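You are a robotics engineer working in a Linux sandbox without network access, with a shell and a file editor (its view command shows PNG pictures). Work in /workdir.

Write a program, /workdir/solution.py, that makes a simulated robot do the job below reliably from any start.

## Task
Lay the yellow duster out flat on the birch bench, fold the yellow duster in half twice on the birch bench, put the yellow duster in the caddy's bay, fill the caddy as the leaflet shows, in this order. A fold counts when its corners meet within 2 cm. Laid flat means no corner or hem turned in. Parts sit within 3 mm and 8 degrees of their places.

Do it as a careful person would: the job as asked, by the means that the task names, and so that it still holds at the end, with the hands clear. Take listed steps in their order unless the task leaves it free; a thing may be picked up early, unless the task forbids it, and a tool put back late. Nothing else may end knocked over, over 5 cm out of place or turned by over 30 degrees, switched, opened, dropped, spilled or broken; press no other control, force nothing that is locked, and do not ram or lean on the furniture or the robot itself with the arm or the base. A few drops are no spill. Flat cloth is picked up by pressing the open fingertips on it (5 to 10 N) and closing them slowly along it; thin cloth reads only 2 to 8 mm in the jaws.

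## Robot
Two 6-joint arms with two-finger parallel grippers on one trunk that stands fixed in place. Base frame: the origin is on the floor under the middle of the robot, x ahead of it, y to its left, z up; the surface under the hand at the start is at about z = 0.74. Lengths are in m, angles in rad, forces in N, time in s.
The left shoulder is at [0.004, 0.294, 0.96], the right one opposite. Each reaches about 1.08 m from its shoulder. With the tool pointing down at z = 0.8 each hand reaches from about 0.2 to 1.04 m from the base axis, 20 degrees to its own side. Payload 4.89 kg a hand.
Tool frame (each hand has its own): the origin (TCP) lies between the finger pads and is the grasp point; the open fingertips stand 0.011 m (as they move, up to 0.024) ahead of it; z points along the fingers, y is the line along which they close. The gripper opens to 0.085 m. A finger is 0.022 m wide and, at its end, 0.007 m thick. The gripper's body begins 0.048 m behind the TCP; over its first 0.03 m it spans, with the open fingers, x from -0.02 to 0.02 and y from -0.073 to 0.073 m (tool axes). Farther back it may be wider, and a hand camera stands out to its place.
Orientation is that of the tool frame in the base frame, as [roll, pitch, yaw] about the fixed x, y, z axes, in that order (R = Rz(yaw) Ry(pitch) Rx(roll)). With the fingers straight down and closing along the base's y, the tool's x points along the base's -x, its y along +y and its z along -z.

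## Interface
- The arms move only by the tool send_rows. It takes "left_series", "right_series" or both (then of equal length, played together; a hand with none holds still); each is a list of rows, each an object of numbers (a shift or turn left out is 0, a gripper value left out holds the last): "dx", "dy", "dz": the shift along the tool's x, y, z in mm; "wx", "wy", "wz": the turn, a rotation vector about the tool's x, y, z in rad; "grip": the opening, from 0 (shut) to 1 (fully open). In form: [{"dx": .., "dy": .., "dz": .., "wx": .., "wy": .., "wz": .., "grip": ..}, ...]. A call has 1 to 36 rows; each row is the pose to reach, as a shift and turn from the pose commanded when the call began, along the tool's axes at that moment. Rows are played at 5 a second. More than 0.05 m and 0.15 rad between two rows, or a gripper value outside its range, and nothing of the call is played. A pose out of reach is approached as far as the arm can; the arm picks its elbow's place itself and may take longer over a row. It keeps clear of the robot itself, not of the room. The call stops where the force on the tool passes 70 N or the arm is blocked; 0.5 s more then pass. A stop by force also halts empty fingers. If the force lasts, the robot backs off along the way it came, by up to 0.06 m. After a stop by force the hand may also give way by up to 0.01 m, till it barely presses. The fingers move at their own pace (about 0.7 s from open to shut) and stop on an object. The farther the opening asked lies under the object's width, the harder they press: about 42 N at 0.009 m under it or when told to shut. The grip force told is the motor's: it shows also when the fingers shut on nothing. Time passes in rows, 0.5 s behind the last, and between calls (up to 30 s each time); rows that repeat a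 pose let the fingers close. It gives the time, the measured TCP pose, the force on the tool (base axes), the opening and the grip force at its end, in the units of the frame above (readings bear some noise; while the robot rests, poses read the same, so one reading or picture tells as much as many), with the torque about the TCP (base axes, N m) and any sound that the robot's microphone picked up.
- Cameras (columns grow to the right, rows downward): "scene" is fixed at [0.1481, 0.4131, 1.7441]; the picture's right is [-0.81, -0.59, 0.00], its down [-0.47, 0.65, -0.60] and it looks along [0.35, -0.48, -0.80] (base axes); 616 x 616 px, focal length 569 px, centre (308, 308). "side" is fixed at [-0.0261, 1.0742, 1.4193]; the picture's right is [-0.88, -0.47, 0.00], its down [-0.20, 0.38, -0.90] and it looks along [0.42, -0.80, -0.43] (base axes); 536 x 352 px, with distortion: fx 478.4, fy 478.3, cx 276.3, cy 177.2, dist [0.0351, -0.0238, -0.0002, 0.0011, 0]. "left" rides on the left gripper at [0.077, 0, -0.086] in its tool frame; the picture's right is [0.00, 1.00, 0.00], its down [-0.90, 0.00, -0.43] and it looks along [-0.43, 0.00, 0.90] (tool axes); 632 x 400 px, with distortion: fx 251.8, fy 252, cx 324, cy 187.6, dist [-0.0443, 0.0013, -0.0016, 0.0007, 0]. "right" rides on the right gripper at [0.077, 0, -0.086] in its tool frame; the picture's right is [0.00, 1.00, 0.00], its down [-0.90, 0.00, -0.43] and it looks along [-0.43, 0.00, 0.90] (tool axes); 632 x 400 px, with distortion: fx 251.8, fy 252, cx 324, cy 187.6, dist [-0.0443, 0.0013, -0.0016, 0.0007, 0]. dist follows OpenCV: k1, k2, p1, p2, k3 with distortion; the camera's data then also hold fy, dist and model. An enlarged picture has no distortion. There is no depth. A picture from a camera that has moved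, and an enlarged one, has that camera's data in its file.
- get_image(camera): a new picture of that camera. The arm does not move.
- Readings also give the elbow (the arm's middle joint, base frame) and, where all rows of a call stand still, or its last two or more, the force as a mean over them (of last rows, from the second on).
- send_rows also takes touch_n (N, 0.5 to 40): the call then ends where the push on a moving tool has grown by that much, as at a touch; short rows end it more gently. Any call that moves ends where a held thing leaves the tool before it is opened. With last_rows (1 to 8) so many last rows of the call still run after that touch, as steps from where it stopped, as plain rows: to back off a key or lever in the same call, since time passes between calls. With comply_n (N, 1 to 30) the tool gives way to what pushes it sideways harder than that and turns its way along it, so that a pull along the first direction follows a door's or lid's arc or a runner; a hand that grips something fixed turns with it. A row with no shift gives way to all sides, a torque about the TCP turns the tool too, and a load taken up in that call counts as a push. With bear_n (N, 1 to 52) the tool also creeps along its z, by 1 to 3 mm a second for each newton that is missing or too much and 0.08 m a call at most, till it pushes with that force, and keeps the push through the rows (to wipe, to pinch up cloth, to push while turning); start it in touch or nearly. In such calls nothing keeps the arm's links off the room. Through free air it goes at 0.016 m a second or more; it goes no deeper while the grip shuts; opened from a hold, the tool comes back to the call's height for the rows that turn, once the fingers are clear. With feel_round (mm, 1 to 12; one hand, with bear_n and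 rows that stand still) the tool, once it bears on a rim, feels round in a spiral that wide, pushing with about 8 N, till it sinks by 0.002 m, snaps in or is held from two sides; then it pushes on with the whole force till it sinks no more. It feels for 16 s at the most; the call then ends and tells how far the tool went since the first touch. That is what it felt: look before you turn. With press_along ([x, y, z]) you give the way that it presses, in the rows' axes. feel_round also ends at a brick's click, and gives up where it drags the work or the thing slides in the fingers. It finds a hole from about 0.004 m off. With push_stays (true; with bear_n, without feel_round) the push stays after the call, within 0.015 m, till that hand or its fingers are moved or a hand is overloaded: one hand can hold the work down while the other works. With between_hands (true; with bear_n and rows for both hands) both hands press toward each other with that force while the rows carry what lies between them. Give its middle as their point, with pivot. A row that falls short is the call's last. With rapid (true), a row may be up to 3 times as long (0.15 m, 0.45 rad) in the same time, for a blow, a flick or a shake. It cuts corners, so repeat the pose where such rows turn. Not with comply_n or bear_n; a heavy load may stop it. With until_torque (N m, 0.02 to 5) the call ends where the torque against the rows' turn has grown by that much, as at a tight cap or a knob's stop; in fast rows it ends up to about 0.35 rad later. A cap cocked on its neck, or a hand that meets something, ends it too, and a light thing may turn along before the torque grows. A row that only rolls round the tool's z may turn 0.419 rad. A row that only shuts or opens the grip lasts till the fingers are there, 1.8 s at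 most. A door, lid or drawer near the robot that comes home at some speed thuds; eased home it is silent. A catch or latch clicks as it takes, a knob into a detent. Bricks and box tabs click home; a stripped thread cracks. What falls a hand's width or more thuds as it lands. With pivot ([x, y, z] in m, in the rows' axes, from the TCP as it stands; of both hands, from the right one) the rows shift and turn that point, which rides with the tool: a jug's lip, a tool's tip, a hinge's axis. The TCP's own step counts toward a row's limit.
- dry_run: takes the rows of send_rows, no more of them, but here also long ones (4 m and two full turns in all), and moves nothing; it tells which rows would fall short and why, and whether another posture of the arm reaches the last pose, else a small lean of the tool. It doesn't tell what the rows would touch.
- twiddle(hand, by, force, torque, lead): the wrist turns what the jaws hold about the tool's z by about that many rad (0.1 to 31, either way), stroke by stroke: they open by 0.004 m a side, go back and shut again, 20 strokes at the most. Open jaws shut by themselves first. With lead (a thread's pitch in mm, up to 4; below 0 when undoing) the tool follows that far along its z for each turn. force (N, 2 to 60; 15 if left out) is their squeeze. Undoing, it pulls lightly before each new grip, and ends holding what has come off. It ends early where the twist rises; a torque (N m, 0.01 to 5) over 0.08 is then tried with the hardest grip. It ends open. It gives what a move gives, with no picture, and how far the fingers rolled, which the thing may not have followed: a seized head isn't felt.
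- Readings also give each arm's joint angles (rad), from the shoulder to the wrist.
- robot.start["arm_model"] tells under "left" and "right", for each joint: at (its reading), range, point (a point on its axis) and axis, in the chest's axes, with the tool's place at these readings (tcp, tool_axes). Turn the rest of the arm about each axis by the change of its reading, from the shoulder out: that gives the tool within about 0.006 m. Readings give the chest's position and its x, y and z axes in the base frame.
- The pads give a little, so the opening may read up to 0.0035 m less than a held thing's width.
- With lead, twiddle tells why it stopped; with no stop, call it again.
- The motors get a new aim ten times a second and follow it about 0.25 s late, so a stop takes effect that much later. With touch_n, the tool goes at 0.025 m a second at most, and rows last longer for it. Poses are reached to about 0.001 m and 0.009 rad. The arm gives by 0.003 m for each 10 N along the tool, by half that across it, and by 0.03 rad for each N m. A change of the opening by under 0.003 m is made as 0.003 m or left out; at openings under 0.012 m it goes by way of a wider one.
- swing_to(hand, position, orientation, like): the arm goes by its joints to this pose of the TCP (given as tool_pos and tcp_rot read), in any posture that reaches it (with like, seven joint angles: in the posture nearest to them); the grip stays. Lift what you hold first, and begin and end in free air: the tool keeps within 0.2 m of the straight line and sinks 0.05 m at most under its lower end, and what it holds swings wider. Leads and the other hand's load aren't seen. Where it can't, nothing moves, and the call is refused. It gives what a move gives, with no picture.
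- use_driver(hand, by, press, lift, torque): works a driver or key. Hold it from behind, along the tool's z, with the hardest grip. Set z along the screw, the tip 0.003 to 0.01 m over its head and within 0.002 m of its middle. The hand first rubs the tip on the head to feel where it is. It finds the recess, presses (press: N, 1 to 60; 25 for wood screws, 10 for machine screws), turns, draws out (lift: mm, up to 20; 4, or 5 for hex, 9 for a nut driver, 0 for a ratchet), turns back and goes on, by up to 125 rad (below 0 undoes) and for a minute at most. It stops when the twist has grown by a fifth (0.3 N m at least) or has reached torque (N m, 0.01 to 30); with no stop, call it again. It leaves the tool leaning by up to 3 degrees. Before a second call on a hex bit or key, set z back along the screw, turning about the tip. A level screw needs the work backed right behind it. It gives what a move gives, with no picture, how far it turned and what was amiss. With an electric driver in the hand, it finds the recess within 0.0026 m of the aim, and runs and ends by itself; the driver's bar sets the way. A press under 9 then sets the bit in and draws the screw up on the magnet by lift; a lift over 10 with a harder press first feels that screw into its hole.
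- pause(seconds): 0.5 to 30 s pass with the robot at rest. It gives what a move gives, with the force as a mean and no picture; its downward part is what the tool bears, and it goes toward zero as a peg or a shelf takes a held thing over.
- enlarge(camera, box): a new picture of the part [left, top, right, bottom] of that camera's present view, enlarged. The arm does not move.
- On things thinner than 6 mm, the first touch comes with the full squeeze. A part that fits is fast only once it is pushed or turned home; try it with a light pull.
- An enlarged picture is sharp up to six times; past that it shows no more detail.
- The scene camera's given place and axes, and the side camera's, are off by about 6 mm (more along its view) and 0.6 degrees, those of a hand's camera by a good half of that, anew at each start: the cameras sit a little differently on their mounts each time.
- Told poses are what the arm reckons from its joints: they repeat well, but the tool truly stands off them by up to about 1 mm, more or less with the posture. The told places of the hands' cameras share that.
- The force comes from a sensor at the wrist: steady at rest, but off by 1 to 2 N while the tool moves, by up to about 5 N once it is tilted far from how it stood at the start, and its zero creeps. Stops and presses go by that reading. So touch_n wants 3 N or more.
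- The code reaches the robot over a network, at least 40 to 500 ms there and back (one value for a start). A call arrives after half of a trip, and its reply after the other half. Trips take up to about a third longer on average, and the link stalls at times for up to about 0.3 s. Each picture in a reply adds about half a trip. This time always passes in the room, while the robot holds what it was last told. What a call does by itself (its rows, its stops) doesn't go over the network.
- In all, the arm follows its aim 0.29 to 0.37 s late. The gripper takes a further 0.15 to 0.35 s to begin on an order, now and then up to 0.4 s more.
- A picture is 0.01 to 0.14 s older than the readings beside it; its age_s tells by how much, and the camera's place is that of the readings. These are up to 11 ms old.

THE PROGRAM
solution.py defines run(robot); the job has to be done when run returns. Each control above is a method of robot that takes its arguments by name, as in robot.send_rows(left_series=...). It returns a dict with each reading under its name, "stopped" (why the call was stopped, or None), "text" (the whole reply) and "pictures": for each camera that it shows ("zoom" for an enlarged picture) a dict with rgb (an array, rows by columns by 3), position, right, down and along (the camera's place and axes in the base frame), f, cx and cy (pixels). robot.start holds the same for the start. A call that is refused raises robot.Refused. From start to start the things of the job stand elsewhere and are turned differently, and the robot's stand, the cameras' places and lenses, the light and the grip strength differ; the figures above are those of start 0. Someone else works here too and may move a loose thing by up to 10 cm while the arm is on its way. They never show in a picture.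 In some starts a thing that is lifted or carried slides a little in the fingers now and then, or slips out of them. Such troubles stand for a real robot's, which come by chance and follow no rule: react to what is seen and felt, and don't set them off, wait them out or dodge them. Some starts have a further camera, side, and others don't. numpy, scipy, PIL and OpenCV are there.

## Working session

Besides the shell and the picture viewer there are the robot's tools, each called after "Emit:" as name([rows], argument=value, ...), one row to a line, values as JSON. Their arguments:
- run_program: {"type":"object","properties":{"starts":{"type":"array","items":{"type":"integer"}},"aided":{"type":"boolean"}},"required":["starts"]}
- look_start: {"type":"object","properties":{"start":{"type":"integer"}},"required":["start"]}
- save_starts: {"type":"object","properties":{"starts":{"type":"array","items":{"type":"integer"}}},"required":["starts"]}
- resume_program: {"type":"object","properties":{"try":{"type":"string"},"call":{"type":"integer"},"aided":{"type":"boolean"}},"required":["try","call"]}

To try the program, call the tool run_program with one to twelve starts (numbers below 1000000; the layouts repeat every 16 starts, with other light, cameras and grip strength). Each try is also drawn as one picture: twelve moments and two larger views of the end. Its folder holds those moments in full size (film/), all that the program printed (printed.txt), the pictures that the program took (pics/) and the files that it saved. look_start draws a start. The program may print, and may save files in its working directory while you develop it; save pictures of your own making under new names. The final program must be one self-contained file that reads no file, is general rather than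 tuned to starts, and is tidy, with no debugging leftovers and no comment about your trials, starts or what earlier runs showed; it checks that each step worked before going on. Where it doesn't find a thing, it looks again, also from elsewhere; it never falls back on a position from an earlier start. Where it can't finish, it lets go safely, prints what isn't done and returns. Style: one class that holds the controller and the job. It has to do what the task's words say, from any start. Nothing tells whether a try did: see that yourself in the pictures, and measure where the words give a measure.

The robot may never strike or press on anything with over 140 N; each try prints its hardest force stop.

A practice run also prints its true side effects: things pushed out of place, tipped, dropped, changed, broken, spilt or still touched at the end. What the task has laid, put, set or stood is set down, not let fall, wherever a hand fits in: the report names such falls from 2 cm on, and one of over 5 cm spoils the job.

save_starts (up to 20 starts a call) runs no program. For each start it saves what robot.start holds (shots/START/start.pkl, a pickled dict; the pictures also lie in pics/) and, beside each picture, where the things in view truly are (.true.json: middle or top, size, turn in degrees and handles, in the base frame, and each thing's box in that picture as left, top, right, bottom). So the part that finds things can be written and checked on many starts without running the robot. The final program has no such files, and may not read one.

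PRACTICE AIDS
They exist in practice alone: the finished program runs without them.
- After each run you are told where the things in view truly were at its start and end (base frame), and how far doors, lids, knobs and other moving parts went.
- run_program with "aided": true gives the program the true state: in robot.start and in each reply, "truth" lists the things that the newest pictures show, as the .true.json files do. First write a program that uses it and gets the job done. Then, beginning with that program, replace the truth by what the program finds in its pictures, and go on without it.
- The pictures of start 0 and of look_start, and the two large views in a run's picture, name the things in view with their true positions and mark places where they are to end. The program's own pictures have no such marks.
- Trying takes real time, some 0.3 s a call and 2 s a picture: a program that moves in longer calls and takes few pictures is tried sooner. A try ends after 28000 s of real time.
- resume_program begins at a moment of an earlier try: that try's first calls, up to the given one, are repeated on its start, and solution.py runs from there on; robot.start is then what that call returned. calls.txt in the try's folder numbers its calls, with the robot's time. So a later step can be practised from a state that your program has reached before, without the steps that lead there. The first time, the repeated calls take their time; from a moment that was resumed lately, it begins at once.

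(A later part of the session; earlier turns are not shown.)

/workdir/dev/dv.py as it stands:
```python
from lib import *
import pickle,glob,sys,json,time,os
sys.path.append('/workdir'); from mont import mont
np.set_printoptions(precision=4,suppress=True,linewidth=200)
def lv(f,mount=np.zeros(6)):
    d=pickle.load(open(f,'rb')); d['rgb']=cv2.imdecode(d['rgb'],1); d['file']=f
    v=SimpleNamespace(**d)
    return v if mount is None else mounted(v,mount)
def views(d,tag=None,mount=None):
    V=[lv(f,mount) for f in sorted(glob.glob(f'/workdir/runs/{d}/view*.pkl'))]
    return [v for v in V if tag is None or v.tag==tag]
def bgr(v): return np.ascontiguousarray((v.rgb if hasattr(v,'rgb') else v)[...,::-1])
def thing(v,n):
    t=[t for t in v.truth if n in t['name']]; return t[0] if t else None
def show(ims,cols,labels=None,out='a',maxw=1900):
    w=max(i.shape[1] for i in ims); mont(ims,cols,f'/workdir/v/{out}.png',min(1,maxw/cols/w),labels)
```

```bash
cd /workdir/dev; cat vp.py vq.py; cat src/30_caddy.py | head -40; ls ../runs/054_start152 | head -30; grep -h -B1 -A4 "plan B" ../runs/054_start{148,151,152,161}/log.txt | grep -E " C |seen" | cut -c1-200; grep -h "C held\|C wide" ../runs/054_start*/log.txt | cut -c1-150
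```

```text
from dv import *
# vp.py COLS RUN tagprefix,...   first view of each matching tag (all for p*)
ims=[];lab=[]
for spec in sys.argv[2:]:
    run,pre=spec.split(':'); seen=set()
    for v in views(glob.glob('/workdir/runs/'+run+'*')[0].split('/')[-1]):
        if any(v.tag.startswith(p) for p in pre.split(',')):
            if v.tag[0]=='p': ims.append(bgr(v)); lab.append(v.tag)
            else:
                seen_n=sum(1 for s in seen if s[0]==v.tag); seen.add((v.tag,v.file))
                if seen_n==int(os.environ.get('N',2)): ims.append(cv2.resize(bgr(v),(632,400))); lab.append(run[-3:]+v.tag)
show(ims,int(sys.argv[1]),lab,maxw=int(os.environ.get('W',1500)))
from dv import *
import re
# vq.py COLS run:tag,tag ...  rectified top view(s) of the folded duster
ims=[];lab=[]; half=float(os.environ.get('H',.115))
for spec in sys.argv[2:]:
    run,tags=spec.split(':'); d=glob.glob('/workdir/runs/054_start'+run)[0] if len(run)==3 else '/workdir/runs/'+run; V=views(d.split('/')[-1])
    for tag in tags.split(','):
        if tag[0]=='p':
            v=[v for v in V if v.tag==tag][0]; ims.append(cv2.resize(bgr(v)[20:330,170:480],(300,300))); lab.append(run[-3:]+' '+tag); continue
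        tag='it'+tag; _,steps,t,D=pickle.load(open(d+'/shape_%s.pkl'%tag,'rb')); W=[mounted(v,v.mount) for v in V if v.tag==tag][-4:]
        c=D.corners.mean(0); st=half/150; g=plan_grid(c-half,c+half,st)[:300,:300]; v=W[int(os.environ.get('N',0))]
        im=bgr(sample(v.rgb,project(v,at_height(g,0.748)))).astype(np.float32)[::-1,::-1]
        im=np.uint8(np.clip(im+1.5*(im-cv2.GaussianBlur(im,(0,0),6)),0,255))
        P=lambda p:tuple(np.round((c+half-np.array(p[:2]))/st-1).astype(int)[::-1].tolist())
        for k,p in enumerate(t['own_corners']): cv2.circle(im,P(p),3,(255,255,255) if p[2]<0.7445 else (255,0,255),1)
        ims.append(im); lab.append('%s %s %.3f %s g%.0f'%(run[-3:],tag[2:],D.share,' '.join('%.0f'%x for x in D.sides.ravel()*1000),D.gap*1000))
show(ims,int(sys.argv[1]),lab,maxw=1980)


# ---------------------------------------------------------------- the caddy

# The caddy's frame: origin in its middle, y from the sockets toward the bay.
CADDY_TOP = 0.769
CADDY_HALF = (0.100, 0.165)
BAY_MIDDLE = (0.0, 0.067)
BAY_HALF = (0.094, 0.092)
BAY_FLOOR = 0.747
SOCKET_FLOOR = 0.747
DOT_RADIUS = 0.0054
# The coloured dot before each socket, and how its tones differ from the wood's.
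DOTS = {"pine": ((-0.076, -0.077), (-0.02, -0.06, 0.55)),
        "cherry": ((-0.038, -0.077), (-0.15, 0.36, 0.10)),
        "mahogany": ((0.0, -0.077), (-0.38, 0.62, -0.38)),
        "walnut": ((0.038, -0.077), (-0.45, 0.05, -0.20)),
        "ebony": ((0.076, -0.077), (-0.80, -0.26, -0.38)),
        "clear": ((-0.048, -0.151), (0.42, -0.22, -0.35)),
        "dark": ((0.0, -0.151), (-0.28, -0.55, -0.15)),
        "gilt": ((0.048, -0.151), (-0.15, 0.04, -0.90))}
DOT_PLACES = np.array([place for place, _ in DOTS.values()])
DOT_TONES = np.array([tone for _, tone in DOTS.values()])


def on_caddy(caddy, local, z=CADDY_TOP):
    return at_height(caddy[:2] + turned(local, caddy[2]), z)


def likeness(contrast, expected):
    """From 0 to 1: how well a difference of tones matches the expected one."""
    along = contrast @ expected / length(expected)
    return np.clip(along / (0.5 * length(expected)), 0, 1) * (along / (length(contrast) + 1e-6)) ** 4


def search_caddy(view, low, high):
    """The caddy's rough pose inside a rectangle of the bench, by the pattern of its dots, and their number."""
    step = 0.002
    grid = plan_grid(low, high, step)
    top = tones(sample(view.rgb, project(view, at_height(grid, CADDY_TOP))))
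calls.txt
film
film.png
log.txt
note021.pkl
note027.pkl
note033.pkl
note039.pkl
note051.pkl
note057.pkl
note069.pkl
note103.pkl
note109.pkl
note115.pkl
note121.pkl
note127.pkl
note133.pkl
note145.pkl
note157.pkl
pics
printed.txt
shape_it0.pkl
shape_it1.pkl
shape_it10.pkl
shape_it11.pkl
shape_it12.pkl
shape_it13.pkl
shape_it14.pkl
shape_it15.pkl
shape_it16.pkl
[260 606]    seen [[183.0, 28.0], [45.0, 28.0], [45.0, -107.0], [183.0, -103.0]]
[263 612] C wide (53,-102,14) (45,-97,3) (43,-97,1) (50,-96,24) tips [114.  -4.  -4.] w 65.4
[265 617] C held (53,-92,12) (43,-87,3) (42,-86,1) (46,-80,19) tips [114.  10.   6.] w 2.7
[359 808]    seen [[48.0, 23.0], [46.0, -103.0], [182.0, -106.0], [186.0, 22.0]]
[362 814] C wide (46,-99,8) (44,-99,4) (45,-93,1) (46,-92,1) tips [117.  -4.  -4.] w 65.3
[364 818] C held (48,-84,7) (46,-85,4) (47,-80,1) (48,-78,1) tips [117.  10.   6.] w 10.4
[301 727]    seen [[48.0, 21.0], [46.0, -104.0], [184.0, -106.0], [184.0, 14.0]]
[304 733] C wide (46,-93,4) (46,-90,4) (48,-101,4) (46,-95,9) tips [116.  -4.  -4.] w 65.3
[306 738] C held (48,-77,4) (48,-74,4) (50,-85,4) (48,-79,9) tips [116.  10.   6.] w 4.4
[616 1511]    seen [[184.0, 18.0], [46.0, 18.0], [46.0, -105.0], [184.0, -104.0]]
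[619 1517] C wide (45,-87,3) (46,-81,8) (54,-102,10) (48,-98,14) tips [115.  -4.  -4.] w 64.8
[621 1523] C held (53,-74,2) (53,-69,8) (64,-88,9) (57,-85,13) tips [115.  10.   6.] w 4.1
[445 1064]    seen [[183.0, 17.0], [44.0, 26.0], [47.0, -110.0], [186.0, -101.0]]
[448 1070] C wide (52,-106,4) (53,-102,12) (44,-84,1) (45,-78,2) tips [113.  -4.  -4.] w 65.2
[450 1075] C held (57,-94,4) (59,-90,12) (49,-73,1) (49,-67,2) tips [113.  10.   6.] w 8.0
[230 547] C wide (51,21,-2) (47,-251,3) (46,-250,1) (48,20,-8) tips [88. -1. -8.] w 54.0
[232 552] C held (53,24,12) (46,-246,3) (45,-246,1) (52,27,1) tips [88. 10.  6.] w 1.9
[263 612] C wide (53,-102,14) (45,-97,3) (43,-97,1) (50,-96,24) tips [114.  -4.  -4.] w 65.4
[265 617] C held (53,-92,12) (43,-87,3) (42,-86,1) (46,-80,19) tips [114.  10.   6.] w 2.7
[290 728] C wide (49,-254,9) (49,-253,1) (46,17,-5) (53,17,-4) tips [87. -1. -8.] w 54.2
[292 733] C held (48,-250,9) (49,-249,1) (46,23,6) (51,23,8) tips [87. 10.  6.] w 2.1
[323 798] C wide (48,-100,6) (48,-100,1) (47,-99,9) (52,-102,9) tips [115.  -4.  -4.] w 65.1
[325 803] C held (48,-95,7) (48,-95,1) (46,-88,10) (51,-92,10) tips [115.  10.   6.] w 3.8
[329 750] C wide (52,17,-10) (49,19,-2) (48,-253,1) (49,-251,1) tips [89. -1. -8.] w 54.1
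[331 754] C held (52,29,8) (49,27,10) (46,-245,1) (47,-244,1) tips [89. 10.  6.] w 1.9
[362 814] C wide (46,-99,8) (44,-99,4) (45,-93,1) (46,-92,1) tips [117.  -4.  -4.] w 65.3
[364 818] C held (48,-84,7) (46,-85,4) (47,-80,1) (48,-78,1) tips [117.  10.   6.] w 10.4
[271 664] C wide (49,-251,5) (50,-249,5) (51,22,-8) (49,18,-10) tips [88. -1. -8.] w 54.4
[273 669] C held (49,-246,5) (50,-243,5) (49,28,16) (50,27,5) tips [88. 10.  6.] w 2.4
[304 733] C wide (46,-93,4) (46,-90,4) (48,-101,4) (46,-95,9) tips [116.  -4.  -4.] w 65.3
[306 738] C held (48,-77,4) (48,-74,4) (50,-85,4) (48,-79,9) tips [116.  10.   6.] w 4.4
[586 1448] C wide (45,-249,2) (49,-243,9) (54,24,-12) (50,22,-15) tips [88. -1. -8.] w 54.4
[588 1453] C held (44,-244,2) (48,-239,9) (56,31,17) (52,33,6) tips [88. 10.  6.] w 2.0
[619 1517] C wide (45,-87,3) (46,-81,8) (54,-102,10) (48,-98,14) tips [115.  -4.  -4.] w 64.8
[621 1523] C held (53,-74,2) (53,-69,8) (64,-88,9) (57,-85,13) tips [115.  10.   6.] w 4.1
[185 477] C wide (43,18,-14) (46,18,-7) (50,-252,1) (49,-251,1) tips [85. -1. -8.] w 54.4
[187 482] C held (50,32,14) (48,26,19) (48,-244,1) (47,-243,1) tips [85. 10.  6.] w 1.9
[218 552] C wide (52,-104,10) (49,-102,3) (48,-95,1) (47,-94,1) tips [115.  -4.  -4.] w 65.1
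[220 557] C held (52,-89,9) (49,-87,3) (48,-81,1) (48,-80,1) tips [115.  10.   6.] w 4.4
[225 569] C wide (43,-251,5) (51,19,4) (48,21,-15) (44,-248,0) tips [88. -1. -8.] w 54.4
[227 574] C held (42,-246,5) (57,17,26) (50,32,8) (43,-243,0) tips [88. 10.  6.] w 2.6
[258 643] C wide (46,-103,4) (49,-99,5) (47,-104,10) (47,-101,0) tips [115.  -4.  -4.] w 65.3
[260 649] C held (46,-98,4) (50,-93,5) (48,-96,9) (47,-95,0) tips [116.  10.   6.] w 7.0
[248 614] C wide (43,23,-1) (40,16,-5) (41,-257,1) (40,-246,10) tips [80. -1. -8.] w 54.3
[250 618] C held (44,22,22) (40,22,8) (39,-250,1) (38,-239,10) tips [80. 10.  6.] w 2.1
[176 418] C wide (43,-251,4) (45,-257,1) (48,20,-1) (50,24,-2) tips [87. -1. -8.] w 54.5
[178 423] C held (43,-249,3) (45,-255,1) (49,22,9) (51,26,13) tips [87. 10.  6.] w 2.0
[339 762] C wide (29,-253,2) (25,-247,1) (41,25,-6) (42,18,4) tips [81. -1. -8.] w 54.0
[341 766] C held (28,-247,2) (24,-241,1) (42,30,12) (46,16,24) tips [81. 10.  6.] w 1.9
[372 826] C wide (47,-98,3) (43,-93,1) (44,-103,5) (47,-103,2) tips [114.  -4.  -4.] w 65.3
[374 830] C held (47,-95,2) (43,-90,1) (44,-94,7) (48,-97,3) tips [114.  10.   6.] w 4.3
[415 1000] C wide (49,26,-5) (48,22,-12) (46,-250,1) (48,-243,3) tips [88. -1. -8.] w 54.3
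[417 1005] C held (49,33,23) (55,36,13) (43,-237,1) (45,-231,2) tips [87. 10.  6.] w 2.1
[448 1070] C wide (52,-106,4) (53,-102,12) (44,-84,1) (45,-78,2) tips [113.  -4.  -4.] w 65.2
[450 1075] C held (57,-94,4) (59,-90,12) (49,-73,1) (49,-67,2) tips [113.  10.   6.] w 8.0
[227 575] C wide (45,-258,1) (49,19,1) (55,19,3) (44,-253,9) tips [88. -1. -8.] w 53.9
[229 580] C held (43,-252,1) (49,25,10) (54,24,11) (43,-247,9) tips [88. 10.  6.] w 2.0
[260 652] C wide (48,-102,1) (49,-104,10) (53,-106,9) (48,-99,7) tips [116.  -4.  -4.] w 65.3
[262 657] C held (48,-99,1) (51,-97,10) (54,-102,9) (48,-96,7) tips [116.  10.   6.] w 5.2
```

```bash
cd /workdir/dev; timeout 100 python3 -u vq.py 6 152:11,12,pwideit12,pheldit12,pbayit12,13 151:15,16,pwideit16,pheldit16,pbayit16,17 148:10,11,pwideit11,pheldit11,12,12 150:12,13,pwideit13,pheldit13,pbayit13,14
```

```text
(no output)
```

View /workdir/v/a.png

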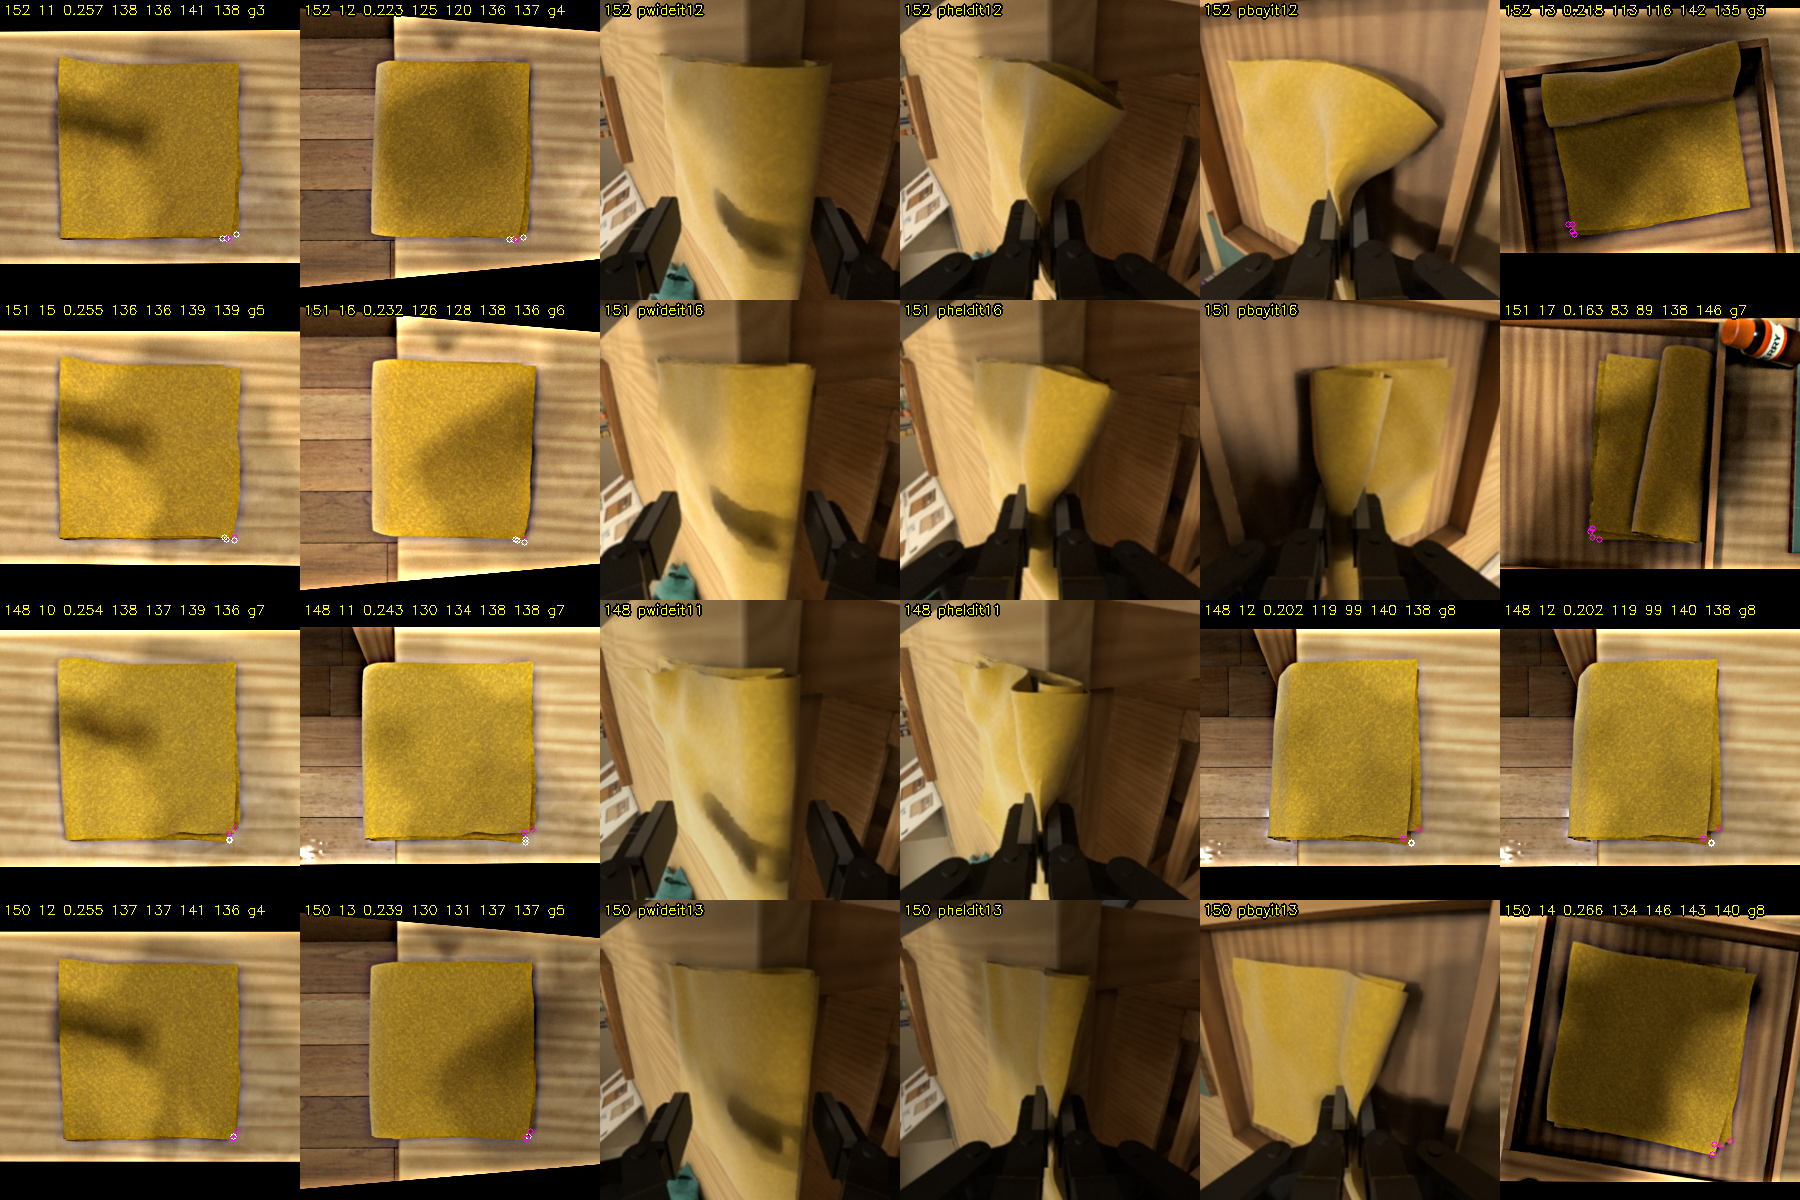

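```bash
cd /workdir/runs; for n in 148 150 151 152 154 155 156 157 159 161 162; do echo == $n; grep -E " C |seen|plan (G|B|.* s$)" 054_start$n/log.txt | awk '/plan G/{print prev2; print prev; k=7} {prev2=prev; prev=$0} k>0 {print; k--}' | grep -v "plan G\|C wide" | cut -d' ' -f3- | cut -c1-130; done
```

```text
== 148
C it9 (51,21,-2) (47,-251,3) (46,-250,1) (48,20,-8) tips [171. -35. 302.] w 84.7
   seen [[48.0, 18.0], [48.0, -251.0], [182.0, -253.0], [183.0, 22.0]]
C held (53,24,12) (46,-246,3) (45,-246,1) (52,27,1) tips [88. 10.  6.] w 1.9
C laid (51,-245,19) (46,-246,3) (45,-246,1) (48,-243,24) tips [  88. -232.   12.] w 1.9
C it10 (55,-251,14) (46,-246,3) (45,-246,1) (51,-246,23) tips [ 170. -134.  193.] w 85.1
   seen [[184.0, -113.0], [45.0, -119.0], [48.0, -256.0], [184.0, -251.0]]
plan 0.1477010401850307 s
== 150
C it11 (49,-254,9) (49,-253,1) (46,17,-5) (53,17,-4) tips [170. -36. 304.] w 85.1
   seen [[181.0, 21.0], [48.0, 21.0], [48.0, -254.0], [184.0, -253.0]]
C held (48,-250,9) (49,-249,1) (46,23,6) (51,23,8) tips [87. 10.  6.] w 2.1
C laid (48,-250,9) (48,-250,1) (47,-248,23) (52,-247,21) tips [  88. -238.   12.] w 2.1
C it12 (48,-250,6) (48,-250,1) (47,-250,9) (52,-252,9) tips [ 171. -134.  193.] w 85.1
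   seen [[184.0, -114.0], [47.0, -119.0], [47.0, -255.0], [184.0, -255.0]]
plan 0.14755322830576542 s
== 151
C it14 (52,17,-10) (49,19,-2) (48,-253,1) (49,-251,1) tips [173. -35. 299.] w 85.1
   seen [[50.0, 21.0], [48.0, -253.0], [185.0, -250.0], [185.0, 21.0]]
C held (52,29,8) (49,27,10) (46,-245,1) (47,-244,1) tips [89. 10.  6.] w 1.9
C laid (51,-241,32) (47,-248,19) (46,-246,1) (47,-244,1) tips [  88. -235.   12.] w 1.9
C it15 (47,-251,8) (45,-251,4) (46,-245,1) (47,-244,1) tips [ 171. -136.  193.] w 85.1
   seen [[183.0, -117.0], [47.0, -117.0], [47.0, -256.0], [183.0, -256.0]]
plan 0.1481914536952977 s
== 152
C it10 (49,-251,5) (50,-249,5) (51,22,-8) (49,18,-10) tips [173. -34. 302.] w 85.2
   seen [[182.0, 17.0], [49.0, 24.0], [49.0, -251.0], [185.0, -250.0]]
C held (49,-246,5) (50,-243,5) (49,28,16) (50,27,5) tips [88. 10.  6.] w 2.4
C laid (49,-246,6) (48,-243,6) (52,-253,14) (49,-242,25) tips [  89. -233.   12.] w 2.0
C it11 (48,-246,4) (48,-243,4) (51,-254,4) (48,-248,9) tips [ 173. -137.  193.] w 85.2
   seen [[184.0, -116.0], [46.0, -119.0], [50.0, -257.0], [186.0, -257.0]]
plan 0.14793975689032932 s
C it24 (45,-249,2) (49,-243,9) (54,24,-12) (50,22,-15) tips [172. -35. 299.] w 85.2
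   seen [[46.0, 19.0], [46.0, -251.0], [182.0, -251.0], [184.0, 22.0]]
C held (44,-244,2) (48,-239,9) (56,31,17) (52,33,6) tips [88. 10.  6.] w 2.0
C laid (44,-244,2) (45,-238,9) (53,-248,23) (50,-242,33) tips [  87. -232.   12.] w 2.0
C it25 (45,-244,2) (45,-239,8) (54,-260,10) (48,-256,14) tips [ 170. -140.  193.] w 84.8
   seen [[183.0, -121.0], [43.0, -118.0], [46.0, -262.0], [183.0, -260.0]]
plan 0.1538944574444698 s
== 154
C it6 (43,18,-14) (46,18,-7) (50,-252,1) (49,-251,1) tips [170. -38. 294.] w 85.1
   seen [[181.0, 6.0], [45.0, 25.0], [49.0, -251.0], [184.0, -251.0]]
C held (50,32,14) (48,26,19) (48,-244,1) (47,-243,1) tips [85. 10.  6.] w 1.9
C laid (53,-247,32) (50,-248,20) (47,-244,1) (46,-243,1) tips [  88. -231.   12.] w 1.9
C it7 (51,-255,10) (48,-251,3) (47,-244,1) (46,-243,1) tips [ 171. -134.  193.] w 85.1
   seen [[183.0, -114.0], [46.0, -116.0], [46.0, -254.0], [183.0, -255.0]]
plan 0.14609208624626 s
== 155
C it9 (43,-251,5) (51,19,4) (48,21,-15) (44,-248,0) tips [171. -37. 299.] w 85.1
   seen [[47.0, 21.0], [43.0, -249.0], [179.0, -253.0], [185.0, 19.0]]
C held (42,-246,5) (57,17,26) (50,32,8) (43,-243,0) tips [88. 10.  6.] w 2.6
C laid (42,-246,6) (46,-243,9) (42,-246,21) (43,-243,0) tips [  83. -230.   12.] w 2.6
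C it10 (42,-246,4) (44,-242,6) (42,-248,10) (43,-243,0) tips [ 167. -129.  193.] w 85.1
   seen [[182.0, -111.0], [42.0, -111.0], [42.0, -248.0], [178.0, -249.0]]
plan 0.14221256758625775 s
== 156
C it10 (43,23,-1) (40,16,-5) (41,-257,1) (40,-246,10) tips [163. -35. 307.] w 85.1
   seen [[41.0, 20.0], [39.0, -253.0], [174.0, -255.0], [175.0, 24.0]]
C held (44,22,22) (40,22,8) (39,-250,1) (38,-239,10) tips [80. 10.  6.] w 2.1
C laid (49,-258,6) (38,-244,20) (38,-251,1) (35,-240,6) tips [  79. -236.   12.] w 2.1
C it11 (43,-252,10) (39,-245,16) (38,-250,1) (35,-240,5) tips [ 162. -135.  193.] w 85.1
   seen [[38.0, -115.0], [37.0, -259.0], [172.0, -255.0], [175.0, -115.0]]
plan 0.15262419761829024 s
== 157
C it6 (43,-251,4) (45,-257,1) (48,20,-1) (50,24,-2) tips [171. -37. 307.] w 85.1
   seen [[49.0, 21.0], [45.0, -256.0], [182.0, -258.0], [182.0, 17.0]]
C held (43,-249,3) (45,-255,1) (49,22,9) (51,26,13) tips [87. 10.  6.] w 2.0
C laid (43,-248,3) (45,-254,1) (47,-250,22) (49,-255,19) tips [  85. -242.   12.] w 2.0
C it7 (43,-248,2) (45,-254,1) (46,-255,4) (49,-262,1) tips [ 170. -140.  193.] w 85.1
   seen [[183.0, -119.0], [45.0, -125.0], [45.0, -262.0], [183.0, -259.0]]
plan 0.15419318461418172 s
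== 159
C it14 (29,-253,2) (25,-247,1) (41,25,-6) (42,18,4) tips [158. -36. 304.] w 84.8
   seen [[42.0, 21.0], [26.0, -252.0], [161.0, -259.0], [178.0, 18.0]]
C held (28,-247,2) (24,-241,1) (42,30,12) (46,16,24) tips [81. 10.  6.] w 1.9
C laid (27,-247,3) (24,-241,1) (26,-252,21) (31,-253,10) tips [  67. -238.   12.] w 1.9
C it15 (28,-247,3) (24,-241,1) (25,-253,3) (27,-251,3) tips [ 153. -140.  193.] w 85.2
   seen [[33.0, -118.0], [23.0, -255.0], [162.0, -263.0], [170.0, -123.0]]
plan 0.1524821206342639 s
== 161
C it17 (49,26,-5) (48,22,-12) (46,-250,1) (48,-243,3) tips [171. -34. 299.] w 85.1
   seen [[47.0, 27.0], [48.0, -251.0], [182.0, -248.0], [182.0, 13.0]]
C held (49,33,23) (55,36,13) (43,-237,1) (45,-231,2) tips [87. 10.  6.] w 2.1
C laid (51,-254,23) (55,-249,34) (43,-238,1) (44,-232,2) tips [  88. -231.   12.] w 2.1
C it18 (50,-260,3) (52,-257,11) (43,-238,1) (44,-232,2) tips [ 171. -138.  193.] w 85.1
   seen [[185.0, -115.0], [46.0, -115.0], [45.0, -264.0], [184.0, -256.0]]
plan 0.15710543724942425 s
== 162
C it9 (45,-258,1) (49,19,1) (55,19,3) (44,-253,9) tips [171. -39. 307.] w 84.7
   seen [[48.0, 19.0], [43.0, -255.0], [179.0, -262.0], [184.0, 16.0]]
C held (43,-252,1) (49,25,10) (54,24,11) (43,-247,9) tips [88. 10.  6.] w 2.0
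C laid (43,-252,1) (45,-254,16) (49,-254,16) (43,-247,10) tips [  83. -241.   12.] w 2.0
C it10 (43,-252,1) (45,-255,9) (49,-256,8) (43,-249,7) tips [ 169. -136.  193.] w 85.3
   seen [[182.0, -118.0], [42.0, -118.0], [42.0, -255.0], [178.0, -257.0]]
plan 0.14877277865175428 s
```

```bash
cd /workdir/runs; head -c 1500 054_start157/calls.txt; echo; grep -n "it2[5-9]\|it3[0-3]\|plan .* s$\|seen" 054_start157/log.txt | tail -42 | cut -c1-170; grep -E "it[678] " -A2 054_start157/log.txt | cut -c1-170; tail -c 1500 054_start157/printed.txt
```

```text
1 3.3 s send_rows
2 3.5 s get_image
3 3.8 s get_image
4 5.9 s send_rows
5 6.1 s get_image
6 6.5 s get_image
7 9.2 s send_rows
8 9.3 s get_image
9 12.3 s send_rows
10 12.5 s enlarge
11 16.0 s send_rows
12 16.2 s enlarge
13 21.1 s send_rows
14 21.3 s enlarge
15 28.3 s send_rows
16 28.5 s enlarge
17 33.6 s send_rows
18 37.2 s send_rows
19 37.4 s enlarge
20 42.3 s send_rows
21 42.5 s enlarge
22 49.4 s send_rows
23 49.6 s enlarge
24 54.5 s send_rows
25 54.7 s enlarge
26 57.6 s send_rows
27 57.9 s enlarge
28 61.0 s send_rows
29 61.2 s enlarge
30 70.2 s send_rows
31 73.4 s send_rows
32 73.7 s get_image
33 74.0 s enlarge
34 76.7 s send_rows
35 76.9 s enlarge
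36 79.6 s send_rows
37 79.8 s enlarge
38 82.5 s send_rows
39 82.8 s enlarge
40 85.5 s send_rows
41 85.8 s enlarge
42 93.7 s dry_run
43 98.9 s send_rows
44 100.7 s send_rows
45 106.0 s send_rows
46 108.0 s send_rows
47 109.2 s send_rows
48 113.2 s send_rows
49 114.2 s send_rows
50 115.2 s send_rows
51 120.2 s send_rows
52 122.2 s send_rows
53 123.4 s send_rows
54 127.4 s send_rows
55 128.4 s send_rows
56 129.3 s send_rows
57 134.3 s send_rows
58 136.3 s send_rows
59 142.5 s send_rows
60 144.2 s send_rows
61 144.4 s dry_run
62 145.4 s send_rows
63 152.0 s send_rows
64 156.0 s send_rows
65 157.8 s send_rows
66 162.8 s send_rows
67 166.5 s send_rows
68 166.7 s get_image
69 167.1 s enlarge
70 169.9 s send_rows
71 170.2 s enlarge
72 172.9 s send_rows
73 173.1 s enlarge
74 175.8 s send_rows
75 176.0 s enlarge
76 178.8 s send_rows
77 179
35:[159 383]    seen [[184.0, -123.0], [49.0, -123.0], [49.0, -396.0], [187.0, -398.0]]
36:[159 383] plan 0.1446541273527648 s
40:[173 412]    seen [[49.0, 21.0], [45.0, -256.0], [182.0, -258.0], [182.0, 17.0]]
49:[192 451]    seen [[183.0, -119.0], [45.0, -125.0], [45.0, -262.0], [183.0, -259.0]]
50:[192 451] plan 0.15419318461418172 s
151:[588 1456] SHAPE it25 stage 1 area 0.974 sides [266 273 272 271] gap 3 skew 8 h90 4 TRUE open 0.97 half 271 quarter 389 top 14 cz 7 bay 0
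155:[609 1518] SHAPE it26 stage 2 area 0.500 sides [136 136 275 274] gap 3 skew 5 h90 6 TRUE open 0.51 half 11 quarter 276 top 12 cz 12 bay 0
156:[609 1518] C it26 (49,-397,4) (52,-126,12) (49,-121,3) (51,-394,3) tips [ 173. -179.  302.] w 85.1
157:[609 1518]    seen [[185.0, -121.0], [49.0, -124.0], [48.0, -398.0], [185.0, -396.0]]
158:[609 1518] plan 0.14733213831068512 s
160:[623 1547] SHAPE it27 stage 2 area 0.502 sides [137 136 274 277] gap 3 skew -5 h90 5 TRUE open 0.51 half 13 quarter 277 top 14 cz 14 bay 0
161:[623 1547] C it27 (19,-284,5) (51,-13,14) (48,-9,2) (21,-282,3) tips [157. -69. 315.] w 85.1
162:[623 1547]    seen [[47.0, -12.0], [20.0, -285.0], [155.0, -298.0], [183.0, -22.0]]
163:[623 1547] plan 0.03922414370560088 s
165:[637 1575] SHAPE it28 stage 2 area 0.502 sides [136 136 274 278] gap 3 skew -3 h90 6 TRUE open 0.51 half 13 quarter 277 top 14 cz 14 bay 0
166:[637 1575] C it28 (19,-284,5) (51,-13,14) (48,-9,2) (21,-282,3) tips [157. -71. 312.] w 85.1
167:[637 1575]    seen [[47.0, -13.0], [20.0, -285.0], [155.0, -299.0], [184.0, -22.0]]
168:[637 1575] plan 0.03921385554577104 s
170:[651 1603] SHAPE it29 stage 2 area 0.502 sides [136 136 273 278] gap 2 skew -3 h90 5 TRUE open 0.51 half 12 quarter 276 top 13 cz 13 bay 0
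171:[651 1603] C it29 (19,-283,5) (51,-13,13) (48,-9,2) (21,-282,3) tips [157. -70. 315.] w 85.1
172:[651 1603]    seen [[47.0, -13.0], [20.0, -285.0], [155.0, -299.0], [183.0, -22.0]]
173:[651 1603] plan 0.03908473363094587 s
175:[665 1631] SHAPE it30 stage 2 area 0.502 sides [136 136 274 278] gap 2 skew -3 h90 5 TRUE open 0.51 half 12 quarter 276 top 13 cz 13 bay 0
176:[665 1631] C it30 (19,-283,5) (51,-13,13) (48,-9,2) (21,-282,3) tips [157. -70. 315.] w 85.1
177:[665 1631]    seen [[47.0, -12.0], [19.0, -285.0], [154.0, -299.0], [183.0, -22.0]]
178:[665 1631] plan 0.039135025357718935 s
180:[679 1658] SHAPE it31 stage 2 area 0.502 sides [137 136 274 278] gap 2 skew -3 h90 5 TRUE open 0.51 half 12 quarter 276 top 13 cz 13 bay 0
181:[679 1658] C it31 (19,-283,5) (51,-13,13) (48,-9,2) (21,-282,3) tips [157. -70. 315.] w 85.1
182:[679 1658]    seen [[47.0, -12.0], [20.0, -285.0], [155.0, -298.0], [183.0, -22.0]]
183:[679 1658] plan 0.03908074133069304 s
185:[693 1686] SHAPE it32 stage 2 area 0.500 sides [136 136 272 278] gap 2 skew -3 h90 6 TRUE open 0.51 half 13 quarter 273 top 13 cz 10 bay 0
186:[693 1686] C it32 (14,-256,4) (43,9,10) (42,16,-1) (16,-255,3) tips [152. -45. 312.] w 85.1
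187:[693 1686]    seen [[42.0, 13.0], [15.0, -258.0], [150.0, -272.0], [177.0, 4.0]]
188:[693 1686] plan 0.011838468017588678 s
190:[707 1713] SHAPE it33 stage 2 area 0.501 sides [136 136 272 278] gap 3 skew -4 h90 6 TRUE open 0.51 half 13 quarter 273 top 11 cz 11 bay 0
191:[707 1713] C it33 (14,-256,4) (44,10,11) (42,16,0) (16,-255,3) tips [151. -45. 312.] w 85.1
192:[707 1713]    seen [[42.0, 13.0], [15.0, -257.0], [150.0, -272.0], [177.0, 4.0]]
[173 412] SHAPE it6 stage 2 area 0.500 sides [133 137 277 275] gap 2 skew 1 h90 4 TRUE open 0.51 half 7 quarter 281 top 9 cz 4 bay 0
[173 412] C it6 (43,-251,4) (45,-257,1) (48,20,-1) (50,24,-2) tips [171. -37. 307.] w 85.1
[173 412]    seen [[49.0, 21.0], [45.0, -256.0], [182.0, -258.0], [182.0, 17.0]]
[173 412] plan G
--
[192 451] SHAPE it7 stage 3 area 0.257 sides [138 138 140 137] gap 5 skew 4 h90 14 TRUE open 0.27 half 8 quarter 15 top 21 cz 4 bay 0
[192 451] C it7 (43,-248,2) (45,-254,1) (46,-255,4) (49,-262,1) tips [ 170. -140.  193.] w 85.1
[192 451]    seen [[183.0, -119.0], [45.0, -125.0], [45.0, -262.0], [183.0, -259.0]]
[192 451] plan 0.15419318461418172 s
--
[206 480] SHAPE it8 stage 0 area 0.269 sides [134 147 146 140] gap 13 skew 2 h90 13 TRUE open 0.27 half 18 quarter 23 top 16 cz 5 bay 0
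[207 480] hem 0.241 [[0.371, 0.545], [0.5, 0.544]] 1.5739139843811896
[207 480] plan cost 1.5739139843811896 splay {'left': 0, 'right': 0.7} first -0.014200478820119452 [0.631 0.349 0.746] course 0 E
Not done: the duster isn't laid flat; the duster isn't folded; the duster isn't folded a second time; the duster isn't in the bay; the pine stain bottle isn't in its socket; the cherry stain bottle isn't in its socket; the mahogany stain bottle isn't in its socket; the walnut stain bottle isn't in its socket; the ebony stain bottle isn't in its socket; the clear wax jar isn't in its socket; the dark wax jar isn't in its socket; the gilt cream jar isn't in its socket; the first brush isn't in its socket; the second brush isn't in its socket.
```

```bash
cd /workdir; grep -n "force(" dev/src/*.py | cut -c1-220; grep -h "\[1[0-9][0-9][0-9]\]\| 1[0-9][0-9][0-9]\]" runs/054_start161/log.txt | grep -v "WALL\|SHAPE\| C \|seen" | tail -25 | cut -c1-220; ls runs/054_start157/pics | tail -3; cat runs/054_start157/pics/$(ls runs/054_start157/pics | grep json | tail -1) | head -c 700; grep -n "force on the tool passed" -B6 runs/054_start148/log.txt | cut -c1-260
```

```text
dev/src/50_ctl.py:33:    def force(self, hand):
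dev/src/50_ctl.py:90:                    self.aim_known[hand] = not cut_short and length(self.force(hand)) < 3
[678 1599] in [-0.2199  0.0384 19.9003] right [ 0.4741 -0.0281  0.8166  1.5116  0.0015 -0.0021] err [0. 0. 0.] F [-0.4  0.  -1. ] w 0.0388
[679 1603] felt {} [ 0.3801  0.1384 -0.3997] right [ 0.4747 -0.028   0.7963  1.5206  0.0016  0.0009] err [0. 0. 0.] F [-1.7  1.4  8.7] w 0.0388
[682 1611] OFF 0.0044730117924783345
[686 1616] sockets [0.56 0.63 0.71 0.77 0.67 0.71 0.75]
[692 1626] inspect True gilt 0.65 e0.9,0.1,0.5 t0/0 [ 0.6489 -0.3639  0.75  ]
[695 1636] gripped right [ 0.6487 -0.3642  0.7997  0.5286  0.0011 -0.0058] err [-0.213  -0.264  -0.0946] F [-0.8 -0.9  0.7] w 0.0384
[698 1641] hover 0.02 [3, 4, 5, 7] [ 0.5968 -0.0353  4.6554]
[699 1642] over right [ 0.4712 -0.0761  0.8249  1.5146  0.0012 -0.0071] err [-0.2632  0.4831  0.2015] F [-1.3 -0.5  0.8] w 0.0384
[700 1646] in [0.3368 0.8831 0.2015] right [ 0.4718 -0.0757  0.7969  1.5146  0.0007  0.002 ] err [0. 0. 0.] F [-0.4 -1.   0.6] w 0.0384
[706 1658] sockets [0.56 0.64 0.74 0.78 0.68 0.72 0.75 0.75]
[710 1665] inspect True brus 0.46 e0.4,0.2,0.5 t1/0 [ 0.68   -0.3032  0.75  ]
[713 1677] gripped right [ 0.6808 -0.3017  0.8323 -0.7838 -0.0046 -0.0273] err [ 0.2645 -0.3899 -0.1736] F [-1.1 -0.2  0.1] w 0.012
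[716 1684] hover 0.02 [0, 1, 2, 5, 6] [ 0.5974 -0.0351  4.6562]
[717 1686] over right [0.4796 0.0584 0.8578 1.5186 0.0048 0.0038] err [-0.061  -0.4888  0.4834] F [-0.6 -1.3  0.3] w 0.012
[718 1690] in [ 0.139  -0.0888  0.2834] right [0.4798 0.0588 0.8296 1.5186 0.0048 0.0038] err [0. 0. 0.] F [0.  0.1 1.1] w 0.012
[724 1703] sockets [0.57 0.65 0.72 0.76 0.7  0.72 0.74 0.74 0.35]
[728 1710] inspect True brus 0.49 e0.4,0.2,0.5 t1/0 [ 0.6801 -0.2388  0.75  ]
[731 1720] gripped right [ 0.6806 -0.2375  0.8323 -0.0016 -0.005  -0.0136] err [ 0.0448 -0.0658 -0.1851] F [-1.3 -1.2  0.3] w 0.012
[734 1727] hover 0.02 [3, 4, 7] [ 0.5966 -0.0354  4.6559]
[735 1728] over right [ 0.4689 -0.1147  0.857   1.5156 -0.0003  0.002 ] err [-0.2408  0.3355 -0.3117] F [-1.3 -1.4  0.1] w 0.012
[736 1732] in [-0.1408  0.0355 -0.1117] right [ 0.469  -0.115   0.8292  1.5186 -0.0005  0.002 ] err [0. 0. 0.] F [-0.4 -0.7  1.2] w 0.012
[742 1745] sockets [0.57 0.65 0.71 0.79 0.67 0.73 0.76 0.73 0.36 0.58]
[746 1752] sockets [0.57 0.65 0.72 0.76 0.64 0.71 0.75 0.74 0.29 0.55]
[746 1752] end pine 0.41 e0.5,-0.4,0.0 t0/0 | cher 0.70 e0.3,0.7,0.0 t0/0 | maho 0.63 e0.1,-0.3,0.0 t0/0 | waln 0.45 e-0.0,-0.2,0.0 t0/0 | ebon 0.54 e-0.2,-0.1,0.0 t0/0 | whit 0.49 e-1.0,-0.5,0.5 t0/0 | dark 0.51 e-0.7,0
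[760 1780] RESULT []
791_zoom.png
793_zoom.json
793_zoom.png
{"position": [0.5755, 0.4734, 1.1564], "right": [0.0027, 0.9634, -0.268], "down": [0.9705, 0.062, 0.233], "along": [0.2412, -0.2607, -0.9349], "f": 797.5, "cx": 286.9, "cy": 397.3, "age_s": 0.043}176-[593 1370] hem 0.361 [[0.658, 0.517], [0.4, 0.495]] None
177-[593 1370] hem 0.347 [[0.658, 0.517], [0.504, 0.525]] None
178-[594 1370] hem 0.34 [[0.623, 0.519], [0.416, 0.521]] 3.968279561103478
179-[594 1370] plan cost 3.968279561103478 splay {'left': 0, 'right': 0.25} first -2.9938874800621784 [0.6663 0.306  0.746 ] course 0 E
180-[598 1390] pinched [0.0015, 0.0015] [0.0015, 0.0015] None ['left', 'right']
181-[600 1396] stretch 0.09175778052284098 0.21175778052284092 0.08260453739582563
182:[602 1398]    ! send_rows ['stopped in row 6 (left hand): the force on the tool passed its limit at 79 N (the readings are from after the stop) (hand on the other arm); the commanded pose is now the']
183:[603 1400]    ! send_rows ['stopped in row 7 (left hand): the force on the tool passed its limit at 84 N (the readings are from after the stop) (hand on the other arm); the commanded pose is now the']
184:[603 1400] TROUBLE the arms were stopped: stopped in row 7 (left hand): the force on the tool passed its limit at 84 N (the readings are from after the stop) (hand on the other arm); the commanded pose is now the measured one
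```

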